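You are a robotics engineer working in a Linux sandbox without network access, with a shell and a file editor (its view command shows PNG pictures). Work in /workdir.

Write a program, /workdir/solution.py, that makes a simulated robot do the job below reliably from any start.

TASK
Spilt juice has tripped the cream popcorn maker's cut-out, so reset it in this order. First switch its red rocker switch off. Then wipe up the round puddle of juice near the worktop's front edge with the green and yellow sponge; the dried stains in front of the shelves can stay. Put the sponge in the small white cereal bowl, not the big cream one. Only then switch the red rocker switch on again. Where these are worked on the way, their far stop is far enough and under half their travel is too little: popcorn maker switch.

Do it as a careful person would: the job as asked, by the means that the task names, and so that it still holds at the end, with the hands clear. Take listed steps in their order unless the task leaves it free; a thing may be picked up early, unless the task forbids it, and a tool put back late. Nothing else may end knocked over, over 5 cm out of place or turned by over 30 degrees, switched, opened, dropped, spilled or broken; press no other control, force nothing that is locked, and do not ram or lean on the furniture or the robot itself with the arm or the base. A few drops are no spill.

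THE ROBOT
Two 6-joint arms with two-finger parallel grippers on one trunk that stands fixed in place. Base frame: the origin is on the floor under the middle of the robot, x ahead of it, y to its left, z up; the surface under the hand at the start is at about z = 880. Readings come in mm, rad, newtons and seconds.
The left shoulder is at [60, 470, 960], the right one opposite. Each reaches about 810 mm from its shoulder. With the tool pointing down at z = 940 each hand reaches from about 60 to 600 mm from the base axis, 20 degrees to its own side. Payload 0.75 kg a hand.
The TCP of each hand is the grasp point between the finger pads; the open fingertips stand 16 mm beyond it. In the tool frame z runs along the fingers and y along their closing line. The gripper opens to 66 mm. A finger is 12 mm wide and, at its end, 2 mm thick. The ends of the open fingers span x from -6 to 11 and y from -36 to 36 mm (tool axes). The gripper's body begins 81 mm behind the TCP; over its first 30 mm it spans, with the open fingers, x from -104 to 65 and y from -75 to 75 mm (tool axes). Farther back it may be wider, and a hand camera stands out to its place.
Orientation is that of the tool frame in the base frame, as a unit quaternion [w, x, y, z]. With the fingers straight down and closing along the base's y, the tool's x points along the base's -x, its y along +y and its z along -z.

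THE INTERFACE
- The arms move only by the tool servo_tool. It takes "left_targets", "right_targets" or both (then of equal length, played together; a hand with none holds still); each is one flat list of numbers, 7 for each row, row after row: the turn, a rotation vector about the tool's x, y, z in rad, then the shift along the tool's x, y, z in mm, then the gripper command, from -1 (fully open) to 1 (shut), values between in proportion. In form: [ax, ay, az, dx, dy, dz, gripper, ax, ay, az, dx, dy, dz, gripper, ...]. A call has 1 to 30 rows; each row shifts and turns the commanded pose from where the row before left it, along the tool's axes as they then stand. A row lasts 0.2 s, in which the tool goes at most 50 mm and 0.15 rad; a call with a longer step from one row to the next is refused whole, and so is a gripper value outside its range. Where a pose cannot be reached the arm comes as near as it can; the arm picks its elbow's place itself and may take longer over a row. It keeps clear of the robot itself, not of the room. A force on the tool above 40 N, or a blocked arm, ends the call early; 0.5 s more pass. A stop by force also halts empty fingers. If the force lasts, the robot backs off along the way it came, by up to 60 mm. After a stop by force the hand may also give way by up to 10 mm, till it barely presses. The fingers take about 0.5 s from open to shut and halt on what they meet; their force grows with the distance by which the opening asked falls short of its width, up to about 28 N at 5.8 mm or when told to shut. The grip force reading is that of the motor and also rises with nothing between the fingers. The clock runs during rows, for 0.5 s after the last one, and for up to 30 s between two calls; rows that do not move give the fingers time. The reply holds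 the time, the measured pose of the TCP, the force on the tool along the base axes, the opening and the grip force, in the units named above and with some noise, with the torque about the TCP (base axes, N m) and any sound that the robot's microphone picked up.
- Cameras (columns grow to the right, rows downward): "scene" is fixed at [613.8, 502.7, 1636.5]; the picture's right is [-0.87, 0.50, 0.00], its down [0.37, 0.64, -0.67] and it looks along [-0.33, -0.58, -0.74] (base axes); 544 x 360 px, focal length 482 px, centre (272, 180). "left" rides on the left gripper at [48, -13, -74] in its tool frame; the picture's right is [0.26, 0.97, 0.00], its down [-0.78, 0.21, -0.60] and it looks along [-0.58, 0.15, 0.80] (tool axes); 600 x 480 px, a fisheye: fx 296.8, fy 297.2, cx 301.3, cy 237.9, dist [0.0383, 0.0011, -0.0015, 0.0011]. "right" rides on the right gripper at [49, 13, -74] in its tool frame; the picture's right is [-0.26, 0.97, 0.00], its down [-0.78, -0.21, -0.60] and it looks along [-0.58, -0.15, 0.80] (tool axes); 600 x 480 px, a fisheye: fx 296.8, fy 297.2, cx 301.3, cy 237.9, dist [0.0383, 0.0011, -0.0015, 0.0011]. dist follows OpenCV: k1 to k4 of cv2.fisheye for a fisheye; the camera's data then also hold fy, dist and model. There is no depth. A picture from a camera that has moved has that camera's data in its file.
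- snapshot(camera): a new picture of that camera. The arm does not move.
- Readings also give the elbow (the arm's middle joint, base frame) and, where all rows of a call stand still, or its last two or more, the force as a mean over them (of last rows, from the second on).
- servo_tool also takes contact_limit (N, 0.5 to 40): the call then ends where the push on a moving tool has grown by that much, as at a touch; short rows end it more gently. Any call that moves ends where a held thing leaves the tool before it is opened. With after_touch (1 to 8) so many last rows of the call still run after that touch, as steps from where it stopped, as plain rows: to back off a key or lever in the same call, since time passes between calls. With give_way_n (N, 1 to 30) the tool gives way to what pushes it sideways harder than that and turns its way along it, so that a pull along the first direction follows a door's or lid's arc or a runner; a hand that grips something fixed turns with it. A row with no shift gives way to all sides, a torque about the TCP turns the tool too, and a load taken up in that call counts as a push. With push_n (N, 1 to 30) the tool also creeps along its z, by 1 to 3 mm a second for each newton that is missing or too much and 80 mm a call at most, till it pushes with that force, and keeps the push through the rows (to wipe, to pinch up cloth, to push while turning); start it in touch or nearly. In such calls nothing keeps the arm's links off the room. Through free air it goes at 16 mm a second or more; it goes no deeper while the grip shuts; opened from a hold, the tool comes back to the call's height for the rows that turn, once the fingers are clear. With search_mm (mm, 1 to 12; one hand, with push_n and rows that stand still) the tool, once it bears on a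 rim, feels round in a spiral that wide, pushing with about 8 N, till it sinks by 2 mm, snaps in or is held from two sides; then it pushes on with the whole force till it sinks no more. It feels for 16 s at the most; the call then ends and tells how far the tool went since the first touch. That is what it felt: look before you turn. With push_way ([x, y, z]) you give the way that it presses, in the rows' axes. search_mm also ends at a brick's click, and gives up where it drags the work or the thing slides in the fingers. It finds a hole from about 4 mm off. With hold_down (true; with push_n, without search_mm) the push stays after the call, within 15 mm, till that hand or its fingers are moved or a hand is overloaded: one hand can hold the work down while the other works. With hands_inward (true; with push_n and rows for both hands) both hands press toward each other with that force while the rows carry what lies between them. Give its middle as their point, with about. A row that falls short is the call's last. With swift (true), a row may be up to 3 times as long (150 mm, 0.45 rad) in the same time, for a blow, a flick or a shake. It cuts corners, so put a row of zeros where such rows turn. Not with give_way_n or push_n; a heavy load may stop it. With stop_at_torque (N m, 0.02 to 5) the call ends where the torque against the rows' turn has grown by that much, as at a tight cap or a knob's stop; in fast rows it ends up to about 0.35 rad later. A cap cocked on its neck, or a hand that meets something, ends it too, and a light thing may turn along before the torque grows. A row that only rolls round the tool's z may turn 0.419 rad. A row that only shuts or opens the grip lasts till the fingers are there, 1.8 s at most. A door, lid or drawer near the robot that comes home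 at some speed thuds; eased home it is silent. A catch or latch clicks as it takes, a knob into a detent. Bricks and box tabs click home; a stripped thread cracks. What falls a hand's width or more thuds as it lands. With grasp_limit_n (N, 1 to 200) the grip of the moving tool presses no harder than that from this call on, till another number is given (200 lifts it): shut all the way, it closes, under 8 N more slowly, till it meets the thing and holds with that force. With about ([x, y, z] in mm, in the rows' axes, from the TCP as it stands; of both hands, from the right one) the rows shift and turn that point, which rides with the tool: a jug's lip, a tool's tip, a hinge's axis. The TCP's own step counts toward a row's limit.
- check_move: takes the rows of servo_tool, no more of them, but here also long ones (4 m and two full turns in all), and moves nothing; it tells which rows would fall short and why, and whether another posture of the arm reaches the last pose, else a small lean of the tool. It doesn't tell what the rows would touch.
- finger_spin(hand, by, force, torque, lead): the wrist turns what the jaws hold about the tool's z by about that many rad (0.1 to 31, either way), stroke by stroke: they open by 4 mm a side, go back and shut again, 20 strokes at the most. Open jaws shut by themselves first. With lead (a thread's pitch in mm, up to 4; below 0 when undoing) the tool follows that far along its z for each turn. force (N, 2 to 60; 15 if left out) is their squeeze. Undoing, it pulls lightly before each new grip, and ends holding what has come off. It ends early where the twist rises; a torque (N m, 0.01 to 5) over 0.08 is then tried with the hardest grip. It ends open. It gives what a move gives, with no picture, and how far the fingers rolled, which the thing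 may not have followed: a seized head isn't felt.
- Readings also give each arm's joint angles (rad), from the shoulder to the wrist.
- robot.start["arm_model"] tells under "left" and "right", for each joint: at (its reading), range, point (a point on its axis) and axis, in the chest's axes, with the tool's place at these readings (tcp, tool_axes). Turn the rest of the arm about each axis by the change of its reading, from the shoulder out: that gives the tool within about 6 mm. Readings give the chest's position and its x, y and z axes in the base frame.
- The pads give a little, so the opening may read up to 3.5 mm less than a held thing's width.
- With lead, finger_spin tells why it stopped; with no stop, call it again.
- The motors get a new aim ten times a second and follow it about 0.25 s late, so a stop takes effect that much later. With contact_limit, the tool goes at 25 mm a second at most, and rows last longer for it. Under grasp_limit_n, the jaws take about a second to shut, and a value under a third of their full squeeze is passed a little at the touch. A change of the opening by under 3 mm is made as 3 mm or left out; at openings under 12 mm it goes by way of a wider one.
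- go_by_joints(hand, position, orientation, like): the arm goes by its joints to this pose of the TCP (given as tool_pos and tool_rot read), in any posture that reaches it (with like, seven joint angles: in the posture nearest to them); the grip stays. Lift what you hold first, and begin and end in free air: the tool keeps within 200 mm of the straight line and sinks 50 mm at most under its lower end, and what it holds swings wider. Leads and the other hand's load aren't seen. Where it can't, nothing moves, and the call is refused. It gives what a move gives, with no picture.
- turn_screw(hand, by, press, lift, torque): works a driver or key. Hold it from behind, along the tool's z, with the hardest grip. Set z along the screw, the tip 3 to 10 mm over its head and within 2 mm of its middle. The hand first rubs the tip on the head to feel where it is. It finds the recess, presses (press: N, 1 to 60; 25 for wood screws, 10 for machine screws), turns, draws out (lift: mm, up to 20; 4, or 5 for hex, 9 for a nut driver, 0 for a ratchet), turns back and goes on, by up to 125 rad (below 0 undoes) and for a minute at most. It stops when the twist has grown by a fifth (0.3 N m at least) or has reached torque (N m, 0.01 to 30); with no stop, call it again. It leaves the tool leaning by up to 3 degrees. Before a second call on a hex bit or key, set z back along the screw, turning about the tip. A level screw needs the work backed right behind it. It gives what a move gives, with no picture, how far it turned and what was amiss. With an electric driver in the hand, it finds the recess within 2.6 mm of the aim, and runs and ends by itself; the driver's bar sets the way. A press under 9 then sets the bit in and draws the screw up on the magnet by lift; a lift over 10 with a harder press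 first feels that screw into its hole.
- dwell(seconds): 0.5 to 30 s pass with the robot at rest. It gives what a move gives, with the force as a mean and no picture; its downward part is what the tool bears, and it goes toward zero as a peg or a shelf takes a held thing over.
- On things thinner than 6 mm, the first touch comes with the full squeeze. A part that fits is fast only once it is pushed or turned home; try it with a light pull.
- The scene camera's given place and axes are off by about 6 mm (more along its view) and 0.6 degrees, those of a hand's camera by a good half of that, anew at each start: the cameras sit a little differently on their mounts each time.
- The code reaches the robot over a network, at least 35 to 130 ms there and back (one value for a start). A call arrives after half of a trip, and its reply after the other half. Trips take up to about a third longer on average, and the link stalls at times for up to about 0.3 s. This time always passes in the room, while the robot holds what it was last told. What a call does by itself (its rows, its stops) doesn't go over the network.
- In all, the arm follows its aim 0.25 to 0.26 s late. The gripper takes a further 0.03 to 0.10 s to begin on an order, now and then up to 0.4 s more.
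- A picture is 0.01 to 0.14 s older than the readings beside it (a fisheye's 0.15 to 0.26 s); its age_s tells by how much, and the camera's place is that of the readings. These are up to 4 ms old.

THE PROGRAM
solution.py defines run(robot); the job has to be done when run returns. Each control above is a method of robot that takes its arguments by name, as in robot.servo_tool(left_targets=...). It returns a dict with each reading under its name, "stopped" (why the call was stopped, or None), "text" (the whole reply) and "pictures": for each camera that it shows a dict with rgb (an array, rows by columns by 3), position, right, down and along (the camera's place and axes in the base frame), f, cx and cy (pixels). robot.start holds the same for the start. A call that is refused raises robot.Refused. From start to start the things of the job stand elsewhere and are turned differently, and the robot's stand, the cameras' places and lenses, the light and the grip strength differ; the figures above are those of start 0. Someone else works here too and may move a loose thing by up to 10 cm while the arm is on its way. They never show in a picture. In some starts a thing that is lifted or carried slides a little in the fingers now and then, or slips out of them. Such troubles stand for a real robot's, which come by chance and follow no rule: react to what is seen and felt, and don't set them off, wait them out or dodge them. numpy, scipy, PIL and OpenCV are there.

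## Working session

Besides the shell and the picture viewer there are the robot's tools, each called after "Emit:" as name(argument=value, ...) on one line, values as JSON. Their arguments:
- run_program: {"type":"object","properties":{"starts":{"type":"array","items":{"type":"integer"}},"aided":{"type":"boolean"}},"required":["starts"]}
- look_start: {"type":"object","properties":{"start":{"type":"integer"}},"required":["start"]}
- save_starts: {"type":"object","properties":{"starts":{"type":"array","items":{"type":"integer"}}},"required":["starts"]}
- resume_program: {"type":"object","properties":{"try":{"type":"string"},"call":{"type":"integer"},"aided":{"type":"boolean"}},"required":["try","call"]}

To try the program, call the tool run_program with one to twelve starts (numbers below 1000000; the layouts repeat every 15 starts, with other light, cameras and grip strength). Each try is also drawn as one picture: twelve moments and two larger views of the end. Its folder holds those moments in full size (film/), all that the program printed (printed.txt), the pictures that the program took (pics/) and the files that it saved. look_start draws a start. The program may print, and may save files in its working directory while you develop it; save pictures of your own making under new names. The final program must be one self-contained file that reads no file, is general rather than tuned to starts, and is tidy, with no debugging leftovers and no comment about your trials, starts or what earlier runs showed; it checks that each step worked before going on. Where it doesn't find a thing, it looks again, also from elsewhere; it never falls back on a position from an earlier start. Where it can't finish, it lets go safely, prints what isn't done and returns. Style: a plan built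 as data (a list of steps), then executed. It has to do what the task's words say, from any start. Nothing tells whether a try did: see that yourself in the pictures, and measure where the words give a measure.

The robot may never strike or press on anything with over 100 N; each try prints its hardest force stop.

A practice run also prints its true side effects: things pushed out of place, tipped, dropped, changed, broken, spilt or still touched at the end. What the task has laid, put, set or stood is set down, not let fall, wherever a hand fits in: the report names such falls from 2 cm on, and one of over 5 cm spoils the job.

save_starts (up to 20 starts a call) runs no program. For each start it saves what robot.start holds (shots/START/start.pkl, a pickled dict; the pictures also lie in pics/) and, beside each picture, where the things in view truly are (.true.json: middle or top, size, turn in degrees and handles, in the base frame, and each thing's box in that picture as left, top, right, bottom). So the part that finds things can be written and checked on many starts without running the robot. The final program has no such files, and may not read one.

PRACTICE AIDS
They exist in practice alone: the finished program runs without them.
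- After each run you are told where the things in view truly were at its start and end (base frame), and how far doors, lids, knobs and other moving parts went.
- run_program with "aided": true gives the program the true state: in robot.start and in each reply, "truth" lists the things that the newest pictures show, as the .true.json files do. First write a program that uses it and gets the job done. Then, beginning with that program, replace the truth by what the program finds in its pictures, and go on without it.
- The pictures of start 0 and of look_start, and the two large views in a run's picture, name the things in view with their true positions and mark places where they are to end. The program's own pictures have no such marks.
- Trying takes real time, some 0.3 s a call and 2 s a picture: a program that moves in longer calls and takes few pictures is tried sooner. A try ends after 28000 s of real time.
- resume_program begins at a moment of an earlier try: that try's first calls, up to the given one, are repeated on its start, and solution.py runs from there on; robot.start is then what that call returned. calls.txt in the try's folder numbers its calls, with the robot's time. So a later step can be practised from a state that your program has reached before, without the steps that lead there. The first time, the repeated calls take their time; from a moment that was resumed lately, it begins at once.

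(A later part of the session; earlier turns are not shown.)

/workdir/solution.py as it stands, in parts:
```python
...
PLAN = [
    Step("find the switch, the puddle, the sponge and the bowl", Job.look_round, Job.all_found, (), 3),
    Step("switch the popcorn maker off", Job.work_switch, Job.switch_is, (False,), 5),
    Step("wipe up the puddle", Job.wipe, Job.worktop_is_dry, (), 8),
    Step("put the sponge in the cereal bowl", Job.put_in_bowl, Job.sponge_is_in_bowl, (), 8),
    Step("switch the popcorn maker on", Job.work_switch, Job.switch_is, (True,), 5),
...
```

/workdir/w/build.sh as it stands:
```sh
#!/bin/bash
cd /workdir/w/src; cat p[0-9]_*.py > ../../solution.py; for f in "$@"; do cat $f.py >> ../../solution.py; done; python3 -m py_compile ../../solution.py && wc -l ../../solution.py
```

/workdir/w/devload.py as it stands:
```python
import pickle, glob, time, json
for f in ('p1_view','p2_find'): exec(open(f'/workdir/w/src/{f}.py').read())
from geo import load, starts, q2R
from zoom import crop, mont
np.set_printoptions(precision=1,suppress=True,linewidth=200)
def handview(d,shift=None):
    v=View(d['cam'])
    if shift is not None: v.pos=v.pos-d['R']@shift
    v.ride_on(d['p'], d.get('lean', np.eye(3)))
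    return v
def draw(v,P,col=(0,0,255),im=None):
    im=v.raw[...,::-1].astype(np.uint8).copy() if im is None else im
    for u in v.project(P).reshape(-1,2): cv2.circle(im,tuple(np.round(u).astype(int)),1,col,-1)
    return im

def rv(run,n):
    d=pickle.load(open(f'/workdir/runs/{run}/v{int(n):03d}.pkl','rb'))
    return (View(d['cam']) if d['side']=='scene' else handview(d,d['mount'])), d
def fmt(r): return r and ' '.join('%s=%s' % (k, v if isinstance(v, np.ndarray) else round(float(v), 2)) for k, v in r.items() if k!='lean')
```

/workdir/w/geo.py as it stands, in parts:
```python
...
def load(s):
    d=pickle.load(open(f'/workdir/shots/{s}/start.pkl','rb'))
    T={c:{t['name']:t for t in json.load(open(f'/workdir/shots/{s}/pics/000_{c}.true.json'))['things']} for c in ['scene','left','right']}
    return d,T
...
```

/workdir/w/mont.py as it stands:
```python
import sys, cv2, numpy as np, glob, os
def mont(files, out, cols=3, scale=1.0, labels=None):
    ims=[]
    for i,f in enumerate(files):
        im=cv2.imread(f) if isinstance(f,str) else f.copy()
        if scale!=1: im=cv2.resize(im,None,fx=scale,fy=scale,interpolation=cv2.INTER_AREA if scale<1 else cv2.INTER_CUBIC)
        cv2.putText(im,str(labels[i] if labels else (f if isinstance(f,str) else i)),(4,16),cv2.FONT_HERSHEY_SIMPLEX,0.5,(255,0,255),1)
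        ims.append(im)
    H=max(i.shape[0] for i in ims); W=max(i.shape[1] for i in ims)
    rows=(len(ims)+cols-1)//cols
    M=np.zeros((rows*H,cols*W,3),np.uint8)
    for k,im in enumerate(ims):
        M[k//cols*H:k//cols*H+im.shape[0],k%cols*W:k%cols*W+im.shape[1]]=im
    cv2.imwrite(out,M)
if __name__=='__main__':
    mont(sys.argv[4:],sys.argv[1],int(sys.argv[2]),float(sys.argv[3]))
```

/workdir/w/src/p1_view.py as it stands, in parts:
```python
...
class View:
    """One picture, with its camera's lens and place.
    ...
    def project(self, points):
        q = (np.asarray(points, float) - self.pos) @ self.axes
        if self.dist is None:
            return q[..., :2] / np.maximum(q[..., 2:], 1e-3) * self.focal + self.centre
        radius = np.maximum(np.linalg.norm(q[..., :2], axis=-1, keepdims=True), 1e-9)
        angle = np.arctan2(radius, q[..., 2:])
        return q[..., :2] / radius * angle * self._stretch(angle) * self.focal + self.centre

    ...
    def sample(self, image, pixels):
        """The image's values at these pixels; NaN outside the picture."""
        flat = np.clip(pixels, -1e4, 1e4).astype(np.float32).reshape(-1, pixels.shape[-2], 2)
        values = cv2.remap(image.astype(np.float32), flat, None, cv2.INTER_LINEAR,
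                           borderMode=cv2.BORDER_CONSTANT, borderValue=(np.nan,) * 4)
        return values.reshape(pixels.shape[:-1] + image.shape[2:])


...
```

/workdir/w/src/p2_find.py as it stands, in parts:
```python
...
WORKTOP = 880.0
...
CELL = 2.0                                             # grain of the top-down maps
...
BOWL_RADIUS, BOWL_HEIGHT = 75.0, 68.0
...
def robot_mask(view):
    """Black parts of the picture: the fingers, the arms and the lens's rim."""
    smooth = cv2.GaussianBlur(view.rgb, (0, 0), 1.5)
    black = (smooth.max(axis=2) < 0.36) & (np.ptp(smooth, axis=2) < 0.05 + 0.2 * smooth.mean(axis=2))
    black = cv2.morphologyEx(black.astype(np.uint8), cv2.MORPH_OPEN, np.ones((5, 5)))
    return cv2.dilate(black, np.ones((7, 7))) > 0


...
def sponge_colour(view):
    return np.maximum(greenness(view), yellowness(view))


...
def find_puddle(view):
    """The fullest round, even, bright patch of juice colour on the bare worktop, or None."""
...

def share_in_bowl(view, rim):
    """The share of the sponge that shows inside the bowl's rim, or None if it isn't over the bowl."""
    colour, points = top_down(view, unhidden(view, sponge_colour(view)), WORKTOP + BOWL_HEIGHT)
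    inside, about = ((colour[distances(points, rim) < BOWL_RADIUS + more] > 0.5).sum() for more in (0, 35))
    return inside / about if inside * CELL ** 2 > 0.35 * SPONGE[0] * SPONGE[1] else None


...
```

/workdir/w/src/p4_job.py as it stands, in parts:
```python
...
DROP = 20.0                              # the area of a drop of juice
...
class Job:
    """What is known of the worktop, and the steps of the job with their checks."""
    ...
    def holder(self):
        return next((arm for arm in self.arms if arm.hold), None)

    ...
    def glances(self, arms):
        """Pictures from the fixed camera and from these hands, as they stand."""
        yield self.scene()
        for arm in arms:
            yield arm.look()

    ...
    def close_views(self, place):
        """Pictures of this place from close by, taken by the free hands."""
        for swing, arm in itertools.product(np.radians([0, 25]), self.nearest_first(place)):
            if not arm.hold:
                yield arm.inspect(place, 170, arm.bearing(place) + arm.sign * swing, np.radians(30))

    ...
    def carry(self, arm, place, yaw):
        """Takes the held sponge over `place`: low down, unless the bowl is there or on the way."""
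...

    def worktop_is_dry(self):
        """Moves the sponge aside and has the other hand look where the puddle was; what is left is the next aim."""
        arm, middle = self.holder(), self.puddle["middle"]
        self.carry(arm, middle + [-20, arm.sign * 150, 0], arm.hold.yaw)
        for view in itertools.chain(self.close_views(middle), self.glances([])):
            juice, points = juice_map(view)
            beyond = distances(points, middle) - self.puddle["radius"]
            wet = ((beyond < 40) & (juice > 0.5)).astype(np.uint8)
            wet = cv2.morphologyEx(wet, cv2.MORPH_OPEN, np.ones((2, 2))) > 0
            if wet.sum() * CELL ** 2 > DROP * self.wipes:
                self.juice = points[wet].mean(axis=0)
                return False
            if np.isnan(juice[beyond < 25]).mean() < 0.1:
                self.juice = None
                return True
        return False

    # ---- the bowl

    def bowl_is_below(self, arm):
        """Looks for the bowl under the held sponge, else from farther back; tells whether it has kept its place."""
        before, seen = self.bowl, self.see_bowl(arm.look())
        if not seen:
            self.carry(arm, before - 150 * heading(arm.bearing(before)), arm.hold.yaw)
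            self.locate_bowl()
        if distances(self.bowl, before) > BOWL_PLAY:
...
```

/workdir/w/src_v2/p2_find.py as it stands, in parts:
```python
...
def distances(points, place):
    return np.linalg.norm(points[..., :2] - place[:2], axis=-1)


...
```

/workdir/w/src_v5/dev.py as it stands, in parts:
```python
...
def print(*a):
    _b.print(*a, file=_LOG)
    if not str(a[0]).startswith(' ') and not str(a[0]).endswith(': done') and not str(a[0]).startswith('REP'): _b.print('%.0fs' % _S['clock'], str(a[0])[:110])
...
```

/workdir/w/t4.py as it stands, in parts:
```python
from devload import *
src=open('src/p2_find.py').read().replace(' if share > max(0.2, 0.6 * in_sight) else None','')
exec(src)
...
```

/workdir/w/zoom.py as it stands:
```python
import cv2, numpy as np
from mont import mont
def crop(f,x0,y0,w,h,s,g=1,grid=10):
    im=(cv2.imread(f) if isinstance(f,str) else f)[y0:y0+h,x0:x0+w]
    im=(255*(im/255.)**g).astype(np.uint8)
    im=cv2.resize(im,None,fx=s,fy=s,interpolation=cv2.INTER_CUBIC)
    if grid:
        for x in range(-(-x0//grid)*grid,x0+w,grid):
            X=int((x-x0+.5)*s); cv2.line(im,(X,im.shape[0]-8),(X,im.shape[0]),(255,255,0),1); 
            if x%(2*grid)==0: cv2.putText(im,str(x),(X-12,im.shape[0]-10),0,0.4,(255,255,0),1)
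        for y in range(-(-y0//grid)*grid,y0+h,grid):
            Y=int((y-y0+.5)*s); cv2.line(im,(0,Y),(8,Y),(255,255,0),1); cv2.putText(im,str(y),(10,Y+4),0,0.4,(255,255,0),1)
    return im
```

View /tmp/a.png

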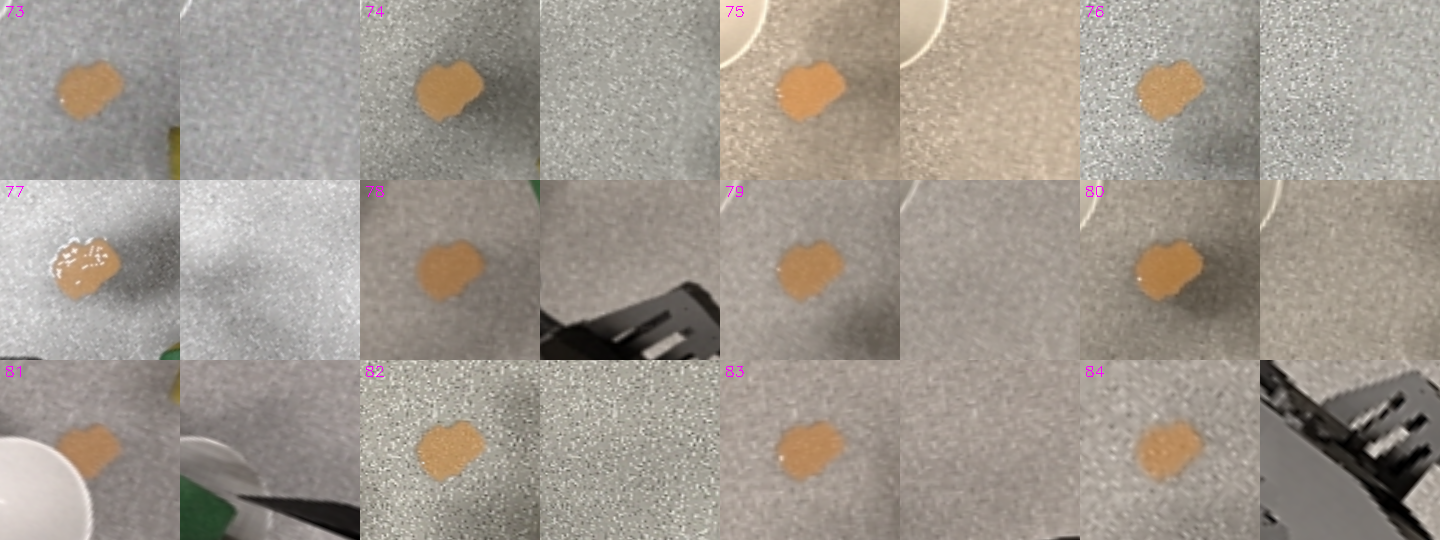

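View /workdir/runs/052_start73/film.png

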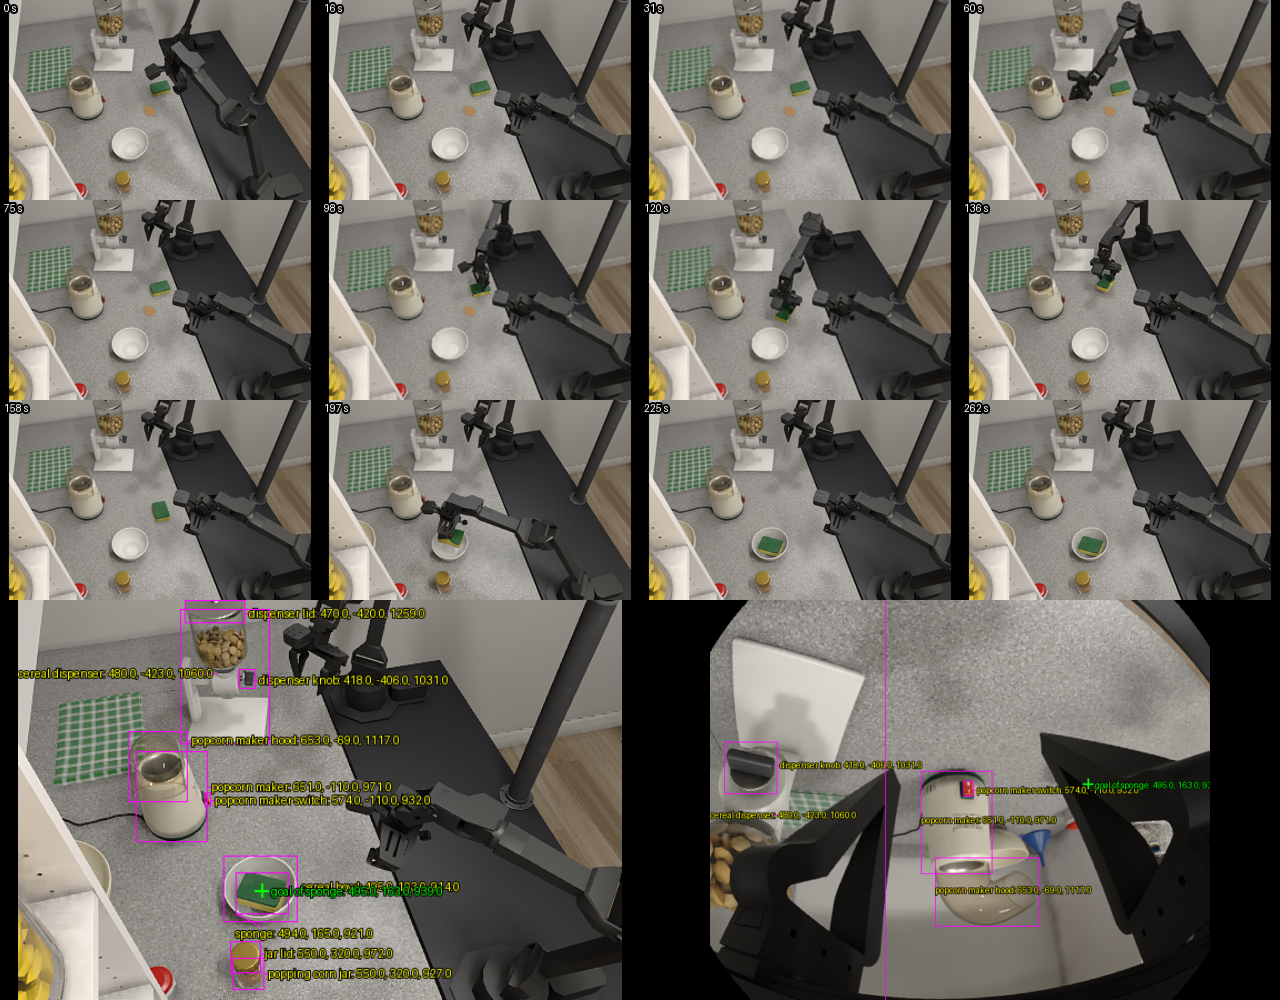

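```bash
cd /workdir/w && cat > t30.py <<'EOF'
# t30.py RUN... : top-down crops round the puddle from every picture in which the spot is mostly unhidden
from devload import *
import sys,os
ims=[];names=[]
def V(f):
    c=json.load(open(f[:-4]+'.json')); c['rgb']=cv2.imread(f)[...,::-1]; return View(c)
for r in sys.argv[1:]:
    fs=sorted(glob.glob('/workdir/runs/%s/pics/*.png'%r))
    p=None
    for f in fs:
        if 'scene' in f:
            p=find_puddle(V(f))
            if p: break
    m=p['middle']
    g=np.stack([*np.meshgrid(np.arange(-110,110)+m[0],np.arange(-110,110)+m[1],indexing='ij'),np.full((220,220),880.)],-1)
    out=[]
    for f in fs:
        v=V(f)
        if 'scene' in f: continue
        px=v.project(g)
        hid=np.nan_to_num(v.sample(robot_mask(v)*1.0+sponge_colour(v),px),nan=1)[60:160,60:160].mean()
        if hid<0.12 and np.linalg.norm(v.pos-m)<420:
            out.append((f,np.ascontiguousarray(np.nan_to_num(v.sample(v.raw,px))[::-1,::-1,::-1].astype(np.uint8))))
    for f,im in out[:2]+out[-4:]:
        ims.append(im); names.append(r.split('start')[-1]+' '+os.path.basename(f)[:-4])
mont(ims,'/tmp/a.png',6,1.0,names)
EOF
python3 t30.py 052_start81 052_start84
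```

```text
(no output)
```

View /tmp/a.png

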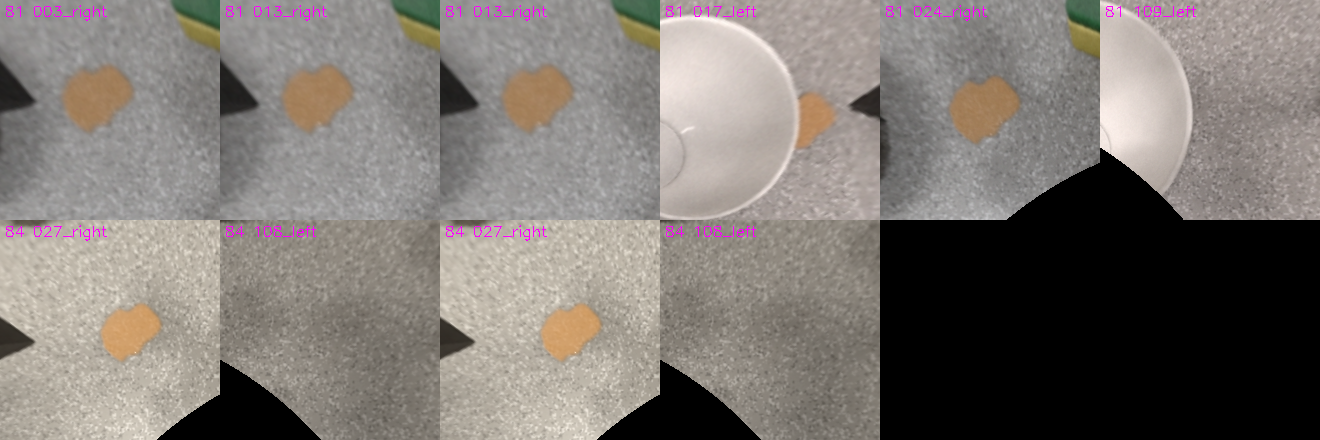

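View /workdir/runs/052_start81/film.png

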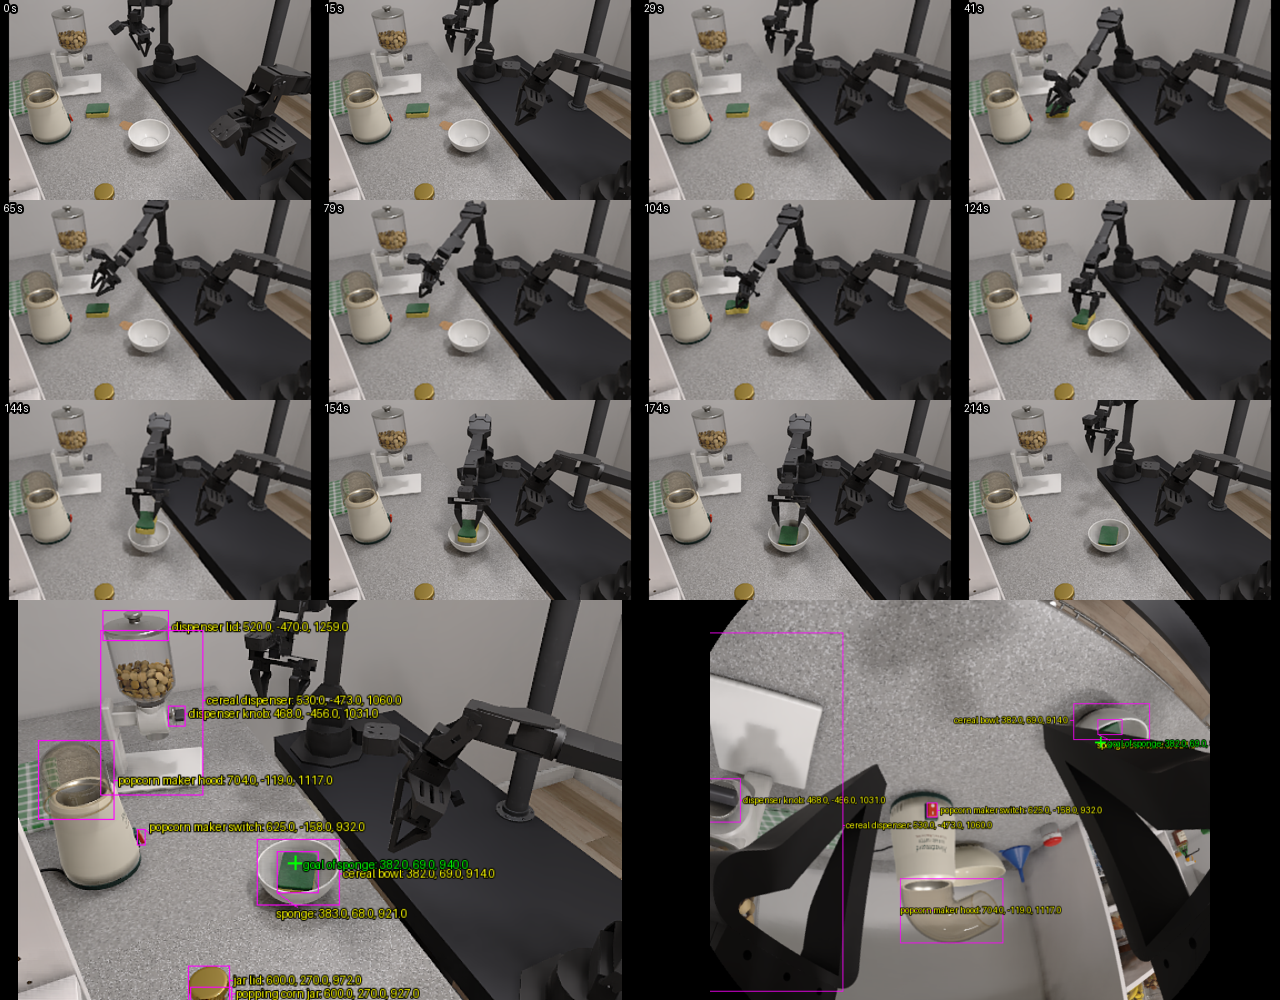

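```bash
cd /workdir/w && ls /workdir/runs/052_start81/pics | grep -v json | tr '\n' ' '; cat vv.py
```

```text
000_left.png 000_right.png 000_scene.png 003_right.png 010_left.png 011_scene.png 013_right.png 014_scene.png 017_left.png 020_scene.png 021_scene.png 024_right.png 027_scene.png 031_right.png 034_right.png 038_right.png 041_right.png 045_right.png 049_right.png 058_right.png 062_scene.png 063_scene.png 067_right.png 070_right.png 074_right.png 076_right.png 080_right.png 083_right.png 086_right.png 090_right.png 094_scene.png 104_scene.png 109_left.png 111_scene.png 116_right.png 117_scene.png 120_right.png 121_scene.png 124_right.png 125_scene.png 132_right.png 135_right.png 138_left.png 141_scene.png 142_scene.png 145_right.png 148_right.png 152_right.png 155_right.png 158_right.png 166_right.png # vv.py run cols scale n n n ...
import sys, pickle, numpy as np
from mont import mont
r=sys.argv[1]; ns=sys.argv[4:]
mont([np.ascontiguousarray(pickle.load(open(f'/workdir/runs/{r}/v{int(n):03d}.pkl','rb'))['cam']['rgb'][...,::-1]) for n in ns],'/tmp/a.png',int(sys.argv[2]),float(sys.argv[3]),ns)
```

```bash
cd /workdir/w && cp -r src src_v6 && cp ../solution.py sol_v6_final.py && python3 - <<'EOF'
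import re
p='src/p2_find.py'; s=open(p).read()
old='''def share_in_bowl(view, rim):'''
new='''def behind_bowl(view, points, rim):
    """Which of these points on the worktop the bowl hides."""
    at_rim = points + (view.pos - points) * BOWL_HEIGHT / (view.pos[2] - WORKTOP)
    return distances(at_rim, rim) < BOWL_RADIUS


def share_in_bowl(view, rim):'''
assert s.count(old)==1; open(p,'w').write(s.replace(old,new))
p='src/p4_job.py'; s=open(p).read()
old=s[s.index('    def worktop_is_dry(self):'):s.index('    # ---- the bowl')]
new='''    def worktop_is_dry(self):
        """Moves the sponge aside and looks till the puddle's whole place is seen; what is left is the next aim."""
        arm, middle, unseen = self.holder(), self.puddle["middle"], True
        self.carry(arm, middle + [-20, arm.sign * 150, 0], arm.hold.yaw)
        for view in itertools.chain(self.close_views(middle), self.glances([arm])):
            juice, points = juice_map(view)
            juice[behind_bowl(view, points, self.bowl)] = np.nan
            beyond = distances(points, middle) - self.puddle["radius"]
            wet = ((beyond < 40) & (juice > 0.5)).astype(np.uint8)
            wet = cv2.morphologyEx(wet, cv2.MORPH_OPEN, np.ones((2, 2))) > 0
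            if wet.sum() * CELL ** 2 > DROP * self.wipes:
                self.juice = points[wet].mean(axis=0)
                return False
            unseen = unseen & np.isnan(juice[beyond < 25])
            if unseen.mean() < 0.1 * self.wipes:
                self.juice = None
                return True
        return False

'''
open(p,'w').write(s.replace(old,new))
EOF
cat > src/x_dry.py <<'EOF'


_jm = juice_map
_dry = Job.worktop_is_dry
def _dry_logged(self):
    global juice_map
    state = {"u": True, "n": 0}
    def jm(view):
        j, p = _jm(view)
        b = distances(p, self.puddle["middle"]) - self.puddle["radius"]
        hid = behind_bowl(view, p, self.bowl)
        state["u"] = state["u"] & (np.isnan(j) | hid)[b < 25]
        print("DRY view", view.pos.round(), "nan %.2f bowl %.2f unseen %.2f wet %d" % (np.isnan(j)[b < 25].mean(), hid[b < 25].mean(), state["u"].mean(), ((b < 40) & (j > 0.5)).sum()))
        return j, p
    juice_map = jm
    try:
        return _dry(self)
    finally:
        juice_map = _jm
PLAN[2] = PLAN[2]._replace(check=_dry_logged)
PLAN[:] = PLAN[:3]
EOF
./build.sh x_dry; python3 - <<'EOF'
import json,glob,numpy as np
# distance bowl - puddle per layout from the saved truth
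for s in range(15):
    for k in (s,s+15,s+30,s+45):
        f=glob.glob(f'/workdir/shots/{k}/pics/*scene*.true.json')
        if f:
            t=json.load(open(f[0])); 
            items=t if isinstance(t,list) else t.get('things',t)
            print(s,k,[(i['name'],i.get('middle')) for i in items if 'bowl' in i['name'] or 'switch' in i['name']]); break
EOF
```

```text
1420 ../../solution.py
0 0 [('popcorn maker switch', None), ('cereal bowl', None)]
1 16 [('popcorn maker switch', None), ('cereal bowl', None)]
2 2 [('popcorn maker switch', None), ('cereal bowl', None)]
3 3 [('popcorn maker switch', None), ('cereal bowl', None)]
4 4 [('popcorn maker switch', None), ('cereal bowl', None)]
5 5 [('popcorn maker switch', None), ('cereal bowl', None)]
6 6 [('popcorn maker switch', None), ('cereal bowl', None)]
7 7 [('popcorn maker switch', None), ('cereal bowl', None)]
8 8 [('popcorn maker switch', None), ('cereal bowl', None)]
9 9 [('popcorn maker switch', None), ('cereal bowl', None)]
10 10 [('popcorn maker switch', None), ('cereal bowl', None)]
11 11 [('popcorn maker switch', None), ('cereal bowl', None)]
12 12 [('popcorn maker switch', None), ('cereal bowl', None)]
14 14 [('popcorn maker switch', None), ('cereal bowl', None)]
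```

Emit:
run_program(starts=[81,111,126,76,75], aided=true)

```text
start 81: the program ran to its end; ended at 166 s after 108 calls; force stops 0; side effects: none; picture: runs/053_start81/film.png
truly, at the start (base frame, mm): popcorn maker switch middle [622.0, -160.0, 932.0], turned to 12.0 degrees (shut -12.0, open 12.0); sponge middle [504.0, -210.0, 896.0]; cereal bowl middle [382.0, 69.0, 914.0], turned 1.0 degrees; dispenser knob middle [468.0, -456.0, 1031.0], turned to -0.0 degrees (shut 0.0, open 360.0); dispenser lid middle [520.0, -470.0, 1259.0], turned -105.0 degrees; cereal dispenser middle [530.0, -473.0, 1060.0], turned -105.0 degrees; jar lid middle [600.0, 270.0, 972.0], turned -80.0 degrees; popcorn maker hood middle [700.0, -119.0, 1117.0], turned -180.0 degrees; popping corn jar middle [600.0, 270.0, 927.0], turned -80.0 degrees
truly, at the end (base frame, mm): popcorn maker switch middle [622.0, -160.0, 931.0], turned to -12.0 degrees (shut -12.0, open 12.0); sponge middle [532.0, -176.0, 896.0]; cereal bowl middle [382.0, 69.0, 914.0], turned 1.0 degrees; dispenser knob middle [468.0, -456.0, 1031.0], turned to -0.0 degrees (shut 0.0, open 360.0); jar lid middle [600.0, 270.0, 972.0], turned -80.0 degrees; dispenser lid middle [520.0, -470.0, 1259.0], turned -105.0 degrees; cereal dispenser middle [530.0, -473.0, 1060.0], turned -105.0 degrees; popping corn jar middle [600.0, 270.0, 927.0], turned -80.0 degrees; popcorn maker hood middle [701.0, -119.0, 1117.0], turned 180.0 degrees; popcorn maker middle [699.0, -160.0, 971.0], turned 180.0 degrees
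truly, parts that move: popcorn maker switch turns from -12 (shut) to 12 (open) degrees: 12 at the start, -12 to 12 on the way, -12 at the end; dispenser knob turns from 0 (shut) to 360 (open) degrees: -0 at the start, -0 to -0 on the way, -0 at the end
find the switch, the puddle, the sponge and the bowl: done
switch the popcorn maker off: done
DRY view [ 323.   62. 1057.] nan 0.00 bowl 0.21 unseen 0.21 wet 0
DRY view [ 276.    4. 1058.] nan 0.00 bowl 0.00 unseen 0.00 wet 0
wipe up the puddle: done

start 111: the program ran to its end; ended at 166 s after 114 calls; force stops 0; side effects: none; picture: runs/053_start111/film.png
truly, at the start (base frame, mm): popcorn maker switch middle [622.0, -160.0, 932.0], turned to 12.0 degrees (shut -12.0, open 12.0); sponge middle [504.0, -210.0, 896.0]; cereal bowl middle [382.0, 69.0, 914.0], turned 1.0 degrees; dispenser knob middle [468.0, -456.0, 1031.0], turned to -0.0 degrees (shut 0.0, open 360.0); dispenser lid middle [520.0, -470.0, 1259.0], turned -105.0 degrees; cereal dispenser middle [530.0, -473.0, 1060.0], turned -105.0 degrees; popcorn maker hood middle [700.0, -119.0, 1117.0], turned 180.0 degrees; jar lid middle [600.0, 270.0, 972.0], turned -80.0 degrees; popping corn jar middle [600.0, 270.0, 927.0], turned -80.0 degrees; popcorn maker middle [698.0, -160.0, 971.0], turned 180.0 degrees
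truly, at the end (base frame, mm): popcorn maker switch middle [623.0, -159.0, 931.0], turned to -12.0 degrees (shut -12.0, open 12.0); sponge middle [505.0, -159.0, 896.0]; cereal bowl middle [382.0, 69.0, 914.0], turned 1.0 degrees; dispenser knob middle [468.0, -456.0, 1031.0], turned to -0.0 degrees (shut 0.0, open 360.0); jar lid middle [600.0, 270.0, 972.0], turned -80.0 degrees; cereal dispenser middle [530.0, -473.0, 1060.0], turned -105.0 degrees; popping corn jar middle [600.0, 270.0, 927.0], turned -80.0 degrees; popcorn maker hood middle [702.0, -119.0, 1117.0], turned 180.0 degrees; popcorn maker middle [700.0, -160.0, 971.0], turned 180.0 degrees
truly, parts that move: popcorn maker switch turns from -12 (shut) to 12 (open) degrees: 12 at the start, -12 to 12 on the way, -12 at the end; dispenser knob turns from 0 (shut) to 360 (open) degrees: -0 at the start, -0 to -0 on the way, -0 at the end; top right pantry counter drawer slides from 0 (shut) to 705 (open) mm: 0 at the start, 0 to 0 on the way, 0 at the end; dial turns from 0 (shut) to 355 (open) degrees: 0 at the start, 0 to 0 on the way, 0 at the end
find the switch, the puddle, the sponge and the bowl: done
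switch the popcorn maker off: done
DRY view [ 330.   63. 1063.] nan 0.00 bowl 0.22 unseen 0.22 wet 0
DRY view [ 289.    8. 1059.] nan 0.00 bowl 0.02 unseen 0.02 wet 0
wipe up the puddle: done

start 126: the program ran to its end; ended at 179 s after 115 calls; force stops 0; side effects: none; picture: runs/053_start126/film.png
truly, at the start (base frame, mm): popcorn maker switch middle [622.0, -160.0, 932.0], turned to 12.0 degrees (shut -12.0, open 12.0); sponge middle [504.0, -210.0, 896.0]; cereal bowl middle [382.0, 69.0, 914.0], turned 1.0 degrees; dispenser knob middle [468.0, -456.0, 1031.0], turned to -0.0 degrees (shut 0.0, open 360.0); dispenser lid middle [520.0, -470.0, 1259.0], turned -105.0 degrees; cereal dispenser middle [530.0, -473.0, 1060.0], turned -105.0 degrees; jar lid middle [600.0, 270.0, 972.0], turned -80.0 degrees; popcorn maker hood middle [700.0, -119.0, 1117.0], turned -180.0 degrees; popping corn jar middle [600.0, 270.0, 927.0], turned -80.0 degrees
truly, at the end (base frame, mm): popcorn maker switch middle [623.0, -159.0, 931.0], turned to -12.0 degrees (shut -12.0, open 12.0); sponge middle [527.0, -160.0, 896.0]; cereal bowl middle [382.0, 69.0, 914.0], turned 1.0 degrees; dispenser knob middle [468.0, -456.0, 1031.0], turned to -0.0 degrees (shut 0.0, open 360.0); jar lid middle [600.0, 270.0, 972.0], turned -80.0 degrees; dispenser lid middle [520.0, -470.0, 1259.0], turned -105.0 degrees; cereal dispenser middle [530.0, -473.0, 1060.0], turned -105.0 degrees; popping corn jar middle [600.0, 270.0, 927.0], turned -80.0 degrees; popcorn maker hood middle [701.0, -119.0, 1117.0], turned 180.0 degrees
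truly, parts that move: popcorn maker switch turns from -12 (shut) to 12 (open) degrees: 12 at the start, -12 to 12 on the way, -12 at the end; dispenser knob turns from 0 (shut) to 360 (open) degrees: -0 at the start, -0 to -0 on the way, -0 at the end
find the switch, the puddle, the sponge and the bowl: done
switch the popcorn maker off: done
DRY view [ 323.   59. 1063.] nan 0.00 bowl 0.15 unseen 0.15 wet 0
DRY view [ 278.    2. 1064.] nan 0.00 bowl 0.00 unseen 0.00 wet 0
wipe up the puddle: done

start 76: the program ran to its end; ended at 150 s after 100 calls; force stops 0; side effects: none; picture: runs/053_start76/film.png
truly, at the start (base frame, mm): popcorn maker switch middle [622.0, -110.0, 932.0], turned to 12.0 degrees (shut -12.0, open 12.0); sponge middle [430.0, -160.0, 896.0]; cereal bowl middle [381.0, 197.0, 914.0], turned -132.0 degrees; dispenser knob middle [468.0, -406.0, 1031.0], turned to -0.0 degrees (shut 0.0, open 360.0); dispenser lid middle [520.0, -420.0, 1259.0], turned -105.0 degrees; cereal dispenser middle [530.0, -423.0, 1060.0], turned -105.0 degrees; popcorn maker hood middle [700.0, -69.0, 1117.0], turned -180.0 degrees; jar lid middle [600.0, 320.0, 972.0], turned -80.0 degrees; popcorn maker middle [698.0, -110.0, 971.0], turned -180.0 degrees
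truly, at the end (base frame, mm): popcorn maker switch middle [623.0, -110.0, 931.0], turned to -12.0 degrees (shut -12.0, open 12.0); sponge middle [375.0, 29.0, 896.0]; cereal bowl middle [381.0, 197.0, 914.0], turned -132.0 degrees; dispenser knob middle [468.0, -406.0, 1031.0], turned to -0.0 degrees (shut 0.0, open 360.0); dispenser lid middle [520.0, -420.0, 1259.0], turned -105.0 degrees; cereal dispenser middle [530.0, -423.0, 1060.0], turned -105.0 degrees; jar lid middle [600.0, 320.0, 972.0], turned -80.0 degrees; popcorn maker hood middle [701.0, -69.0, 1117.0], turned 180.0 degrees
truly, parts that move: popcorn maker switch turns from -12 (shut) to 12 (open) degrees: 12 at the start, -12 to 12 on the way, -12 at the end; dispenser knob turns from 0 (shut) to 360 (open) degrees: -0 at the start, -0 to -0 on the way, -0 at the end; top right pantry counter drawer slides from 0 (shut) to 705 (open) mm: 0 at the start, 0 to 0 on the way, 0 at the end
find the switch, the puddle, the sponge and the bowl: done
switch the popcorn maker off: done
DRY view [ 315.  100. 1064.] nan 0.00 bowl 0.00 unseen 0.00 wet 0
wipe up the puddle: done

start 75: the program ran to its end; ended at 148 s after 101 calls; force stops 0; side effects: none; picture: runs/053_start75/film.png
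truly, at the start (base frame, mm): popcorn maker switch middle [572.0, -110.0, 932.0], turned to 12.0 degrees (shut -12.0, open 12.0); sponge middle [431.0, -191.0, 896.0]; cereal bowl middle [465.0, 167.0, 914.0], turned -119.0 degrees; dispenser knob middle [418.0, -406.0, 1031.0], turned to -0.0 degrees (shut 0.0, open 360.0); cereal dispenser middle [480.0, -423.0, 1060.0], turned -105.0 degrees; popcorn maker hood middle [650.0, -69.0, 1117.0], turned 180.0 degrees; popcorn maker middle [648.0, -110.0, 971.0], turned 180.0 degrees; jar lid middle [550.0, 320.0, 972.0], turned -80.0 degrees; popping corn jar middle [550.0, 320.0, 927.0], turned -80.0 degrees
truly, at the end (base frame, mm): popcorn maker switch middle [572.0, -110.0, 931.0], turned to -12.0 degrees (shut -12.0, open 12.0); sponge middle [315.0, -33.0, 896.0]; cereal bowl middle [465.0, 167.0, 914.0], turned -119.0 degrees; dispenser knob middle [418.0, -406.0, 1031.0], turned to -0.0 degrees (shut 0.0, open 360.0); dispenser lid middle [470.0, -420.0, 1259.0], turned -105.0 degrees; cereal dispenser middle [480.0, -423.0, 1060.0], turned -105.0 degrees; jar lid middle [550.0, 320.0, 972.0], turned -80.0 degrees; popcorn maker hood middle [651.0, -69.0, 1117.0], turned 180.0 degrees; popcorn maker middle [649.0, -110.0, 971.0], turned 180.0 degrees
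truly, parts that move: popcorn maker switch turns from -12 (shut) to 12 (open) degrees: 12 at the start, -12 to 12 on the way, -12 at the end; dispenser knob turns from 0 (shut) to 360 (open) degrees: -0 at the start, -0 to -0 on the way, -0 at the end; dial turns from 0 (shut) to 355 (open) degrees: 0 at the start, 0 to 0 on the way, 0 at the end
find the switch, the puddle, the sponge and the bowl: done
switch the popcorn maker off: done
DRY view [ 275.  106. 1061.] nan 0.00 bowl 0.00 unseen 0.00 wet 0
wipe up the puddle: done
```

```bash
cd /workdir/w && ./build.sh && grep -n -i -E "DRY view|_logged|truth|pickle|open\(|imwrite|dev" ../solution.py; awk 'length>120' ../solution.py | wc -l; diff sol_v6_final.py ../solution.py; tail -15 ../solution.py
```

```text
1399 ../../solution.py
0
461a462,467
> def behind_bowl(view, points, rim):
>     """Which of these points on the worktop the bowl hides."""
>     at_rim = points + (view.pos - points) * BOWL_HEIGHT / (view.pos[2] - WORKTOP)
>     return distances(at_rim, rim) < BOWL_RADIUS
> 
> 
1268,1269c1274,1275
<         """Moves the sponge aside and has the other hand look where the puddle was; what is left is the next aim."""
<         arm, middle = self.holder(), self.puddle["middle"]
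---
>         """Moves the sponge aside and looks till the puddle's whole place is seen; what is left is the next aim."""
>         arm, middle, unseen = self.holder(), self.puddle["middle"], True
1271c1277
<         for view in itertools.chain(self.close_views(middle), self.glances([])):
---
>         for view in itertools.chain(self.close_views(middle), self.glances([arm])):
1272a1279
>             juice[behind_bowl(view, points, self.bowl)] = np.nan
1279c1286,1287
<             if np.isnan(juice[beyond < 25]).mean() < 0.1:
---
>             unseen = unseen & np.isnan(juice[beyond < 25])
>             if unseen.mean() < 0.1 * self.wipes:
    return False


def run(robot):
    job = Job(robot)
    for number, step in enumerate(PLAN):
        if not carry_out(job, step):
            print("Not done: " + "; ".join(left.name for left in PLAN[number:]))
            break
        print(f"{step.name}: done")
    for _ in range(3):
        try:
            return job.clear_hands()
        except (Setback, robot.Refused) as trouble:
            print(f"clear the hands: {trouble}")
```

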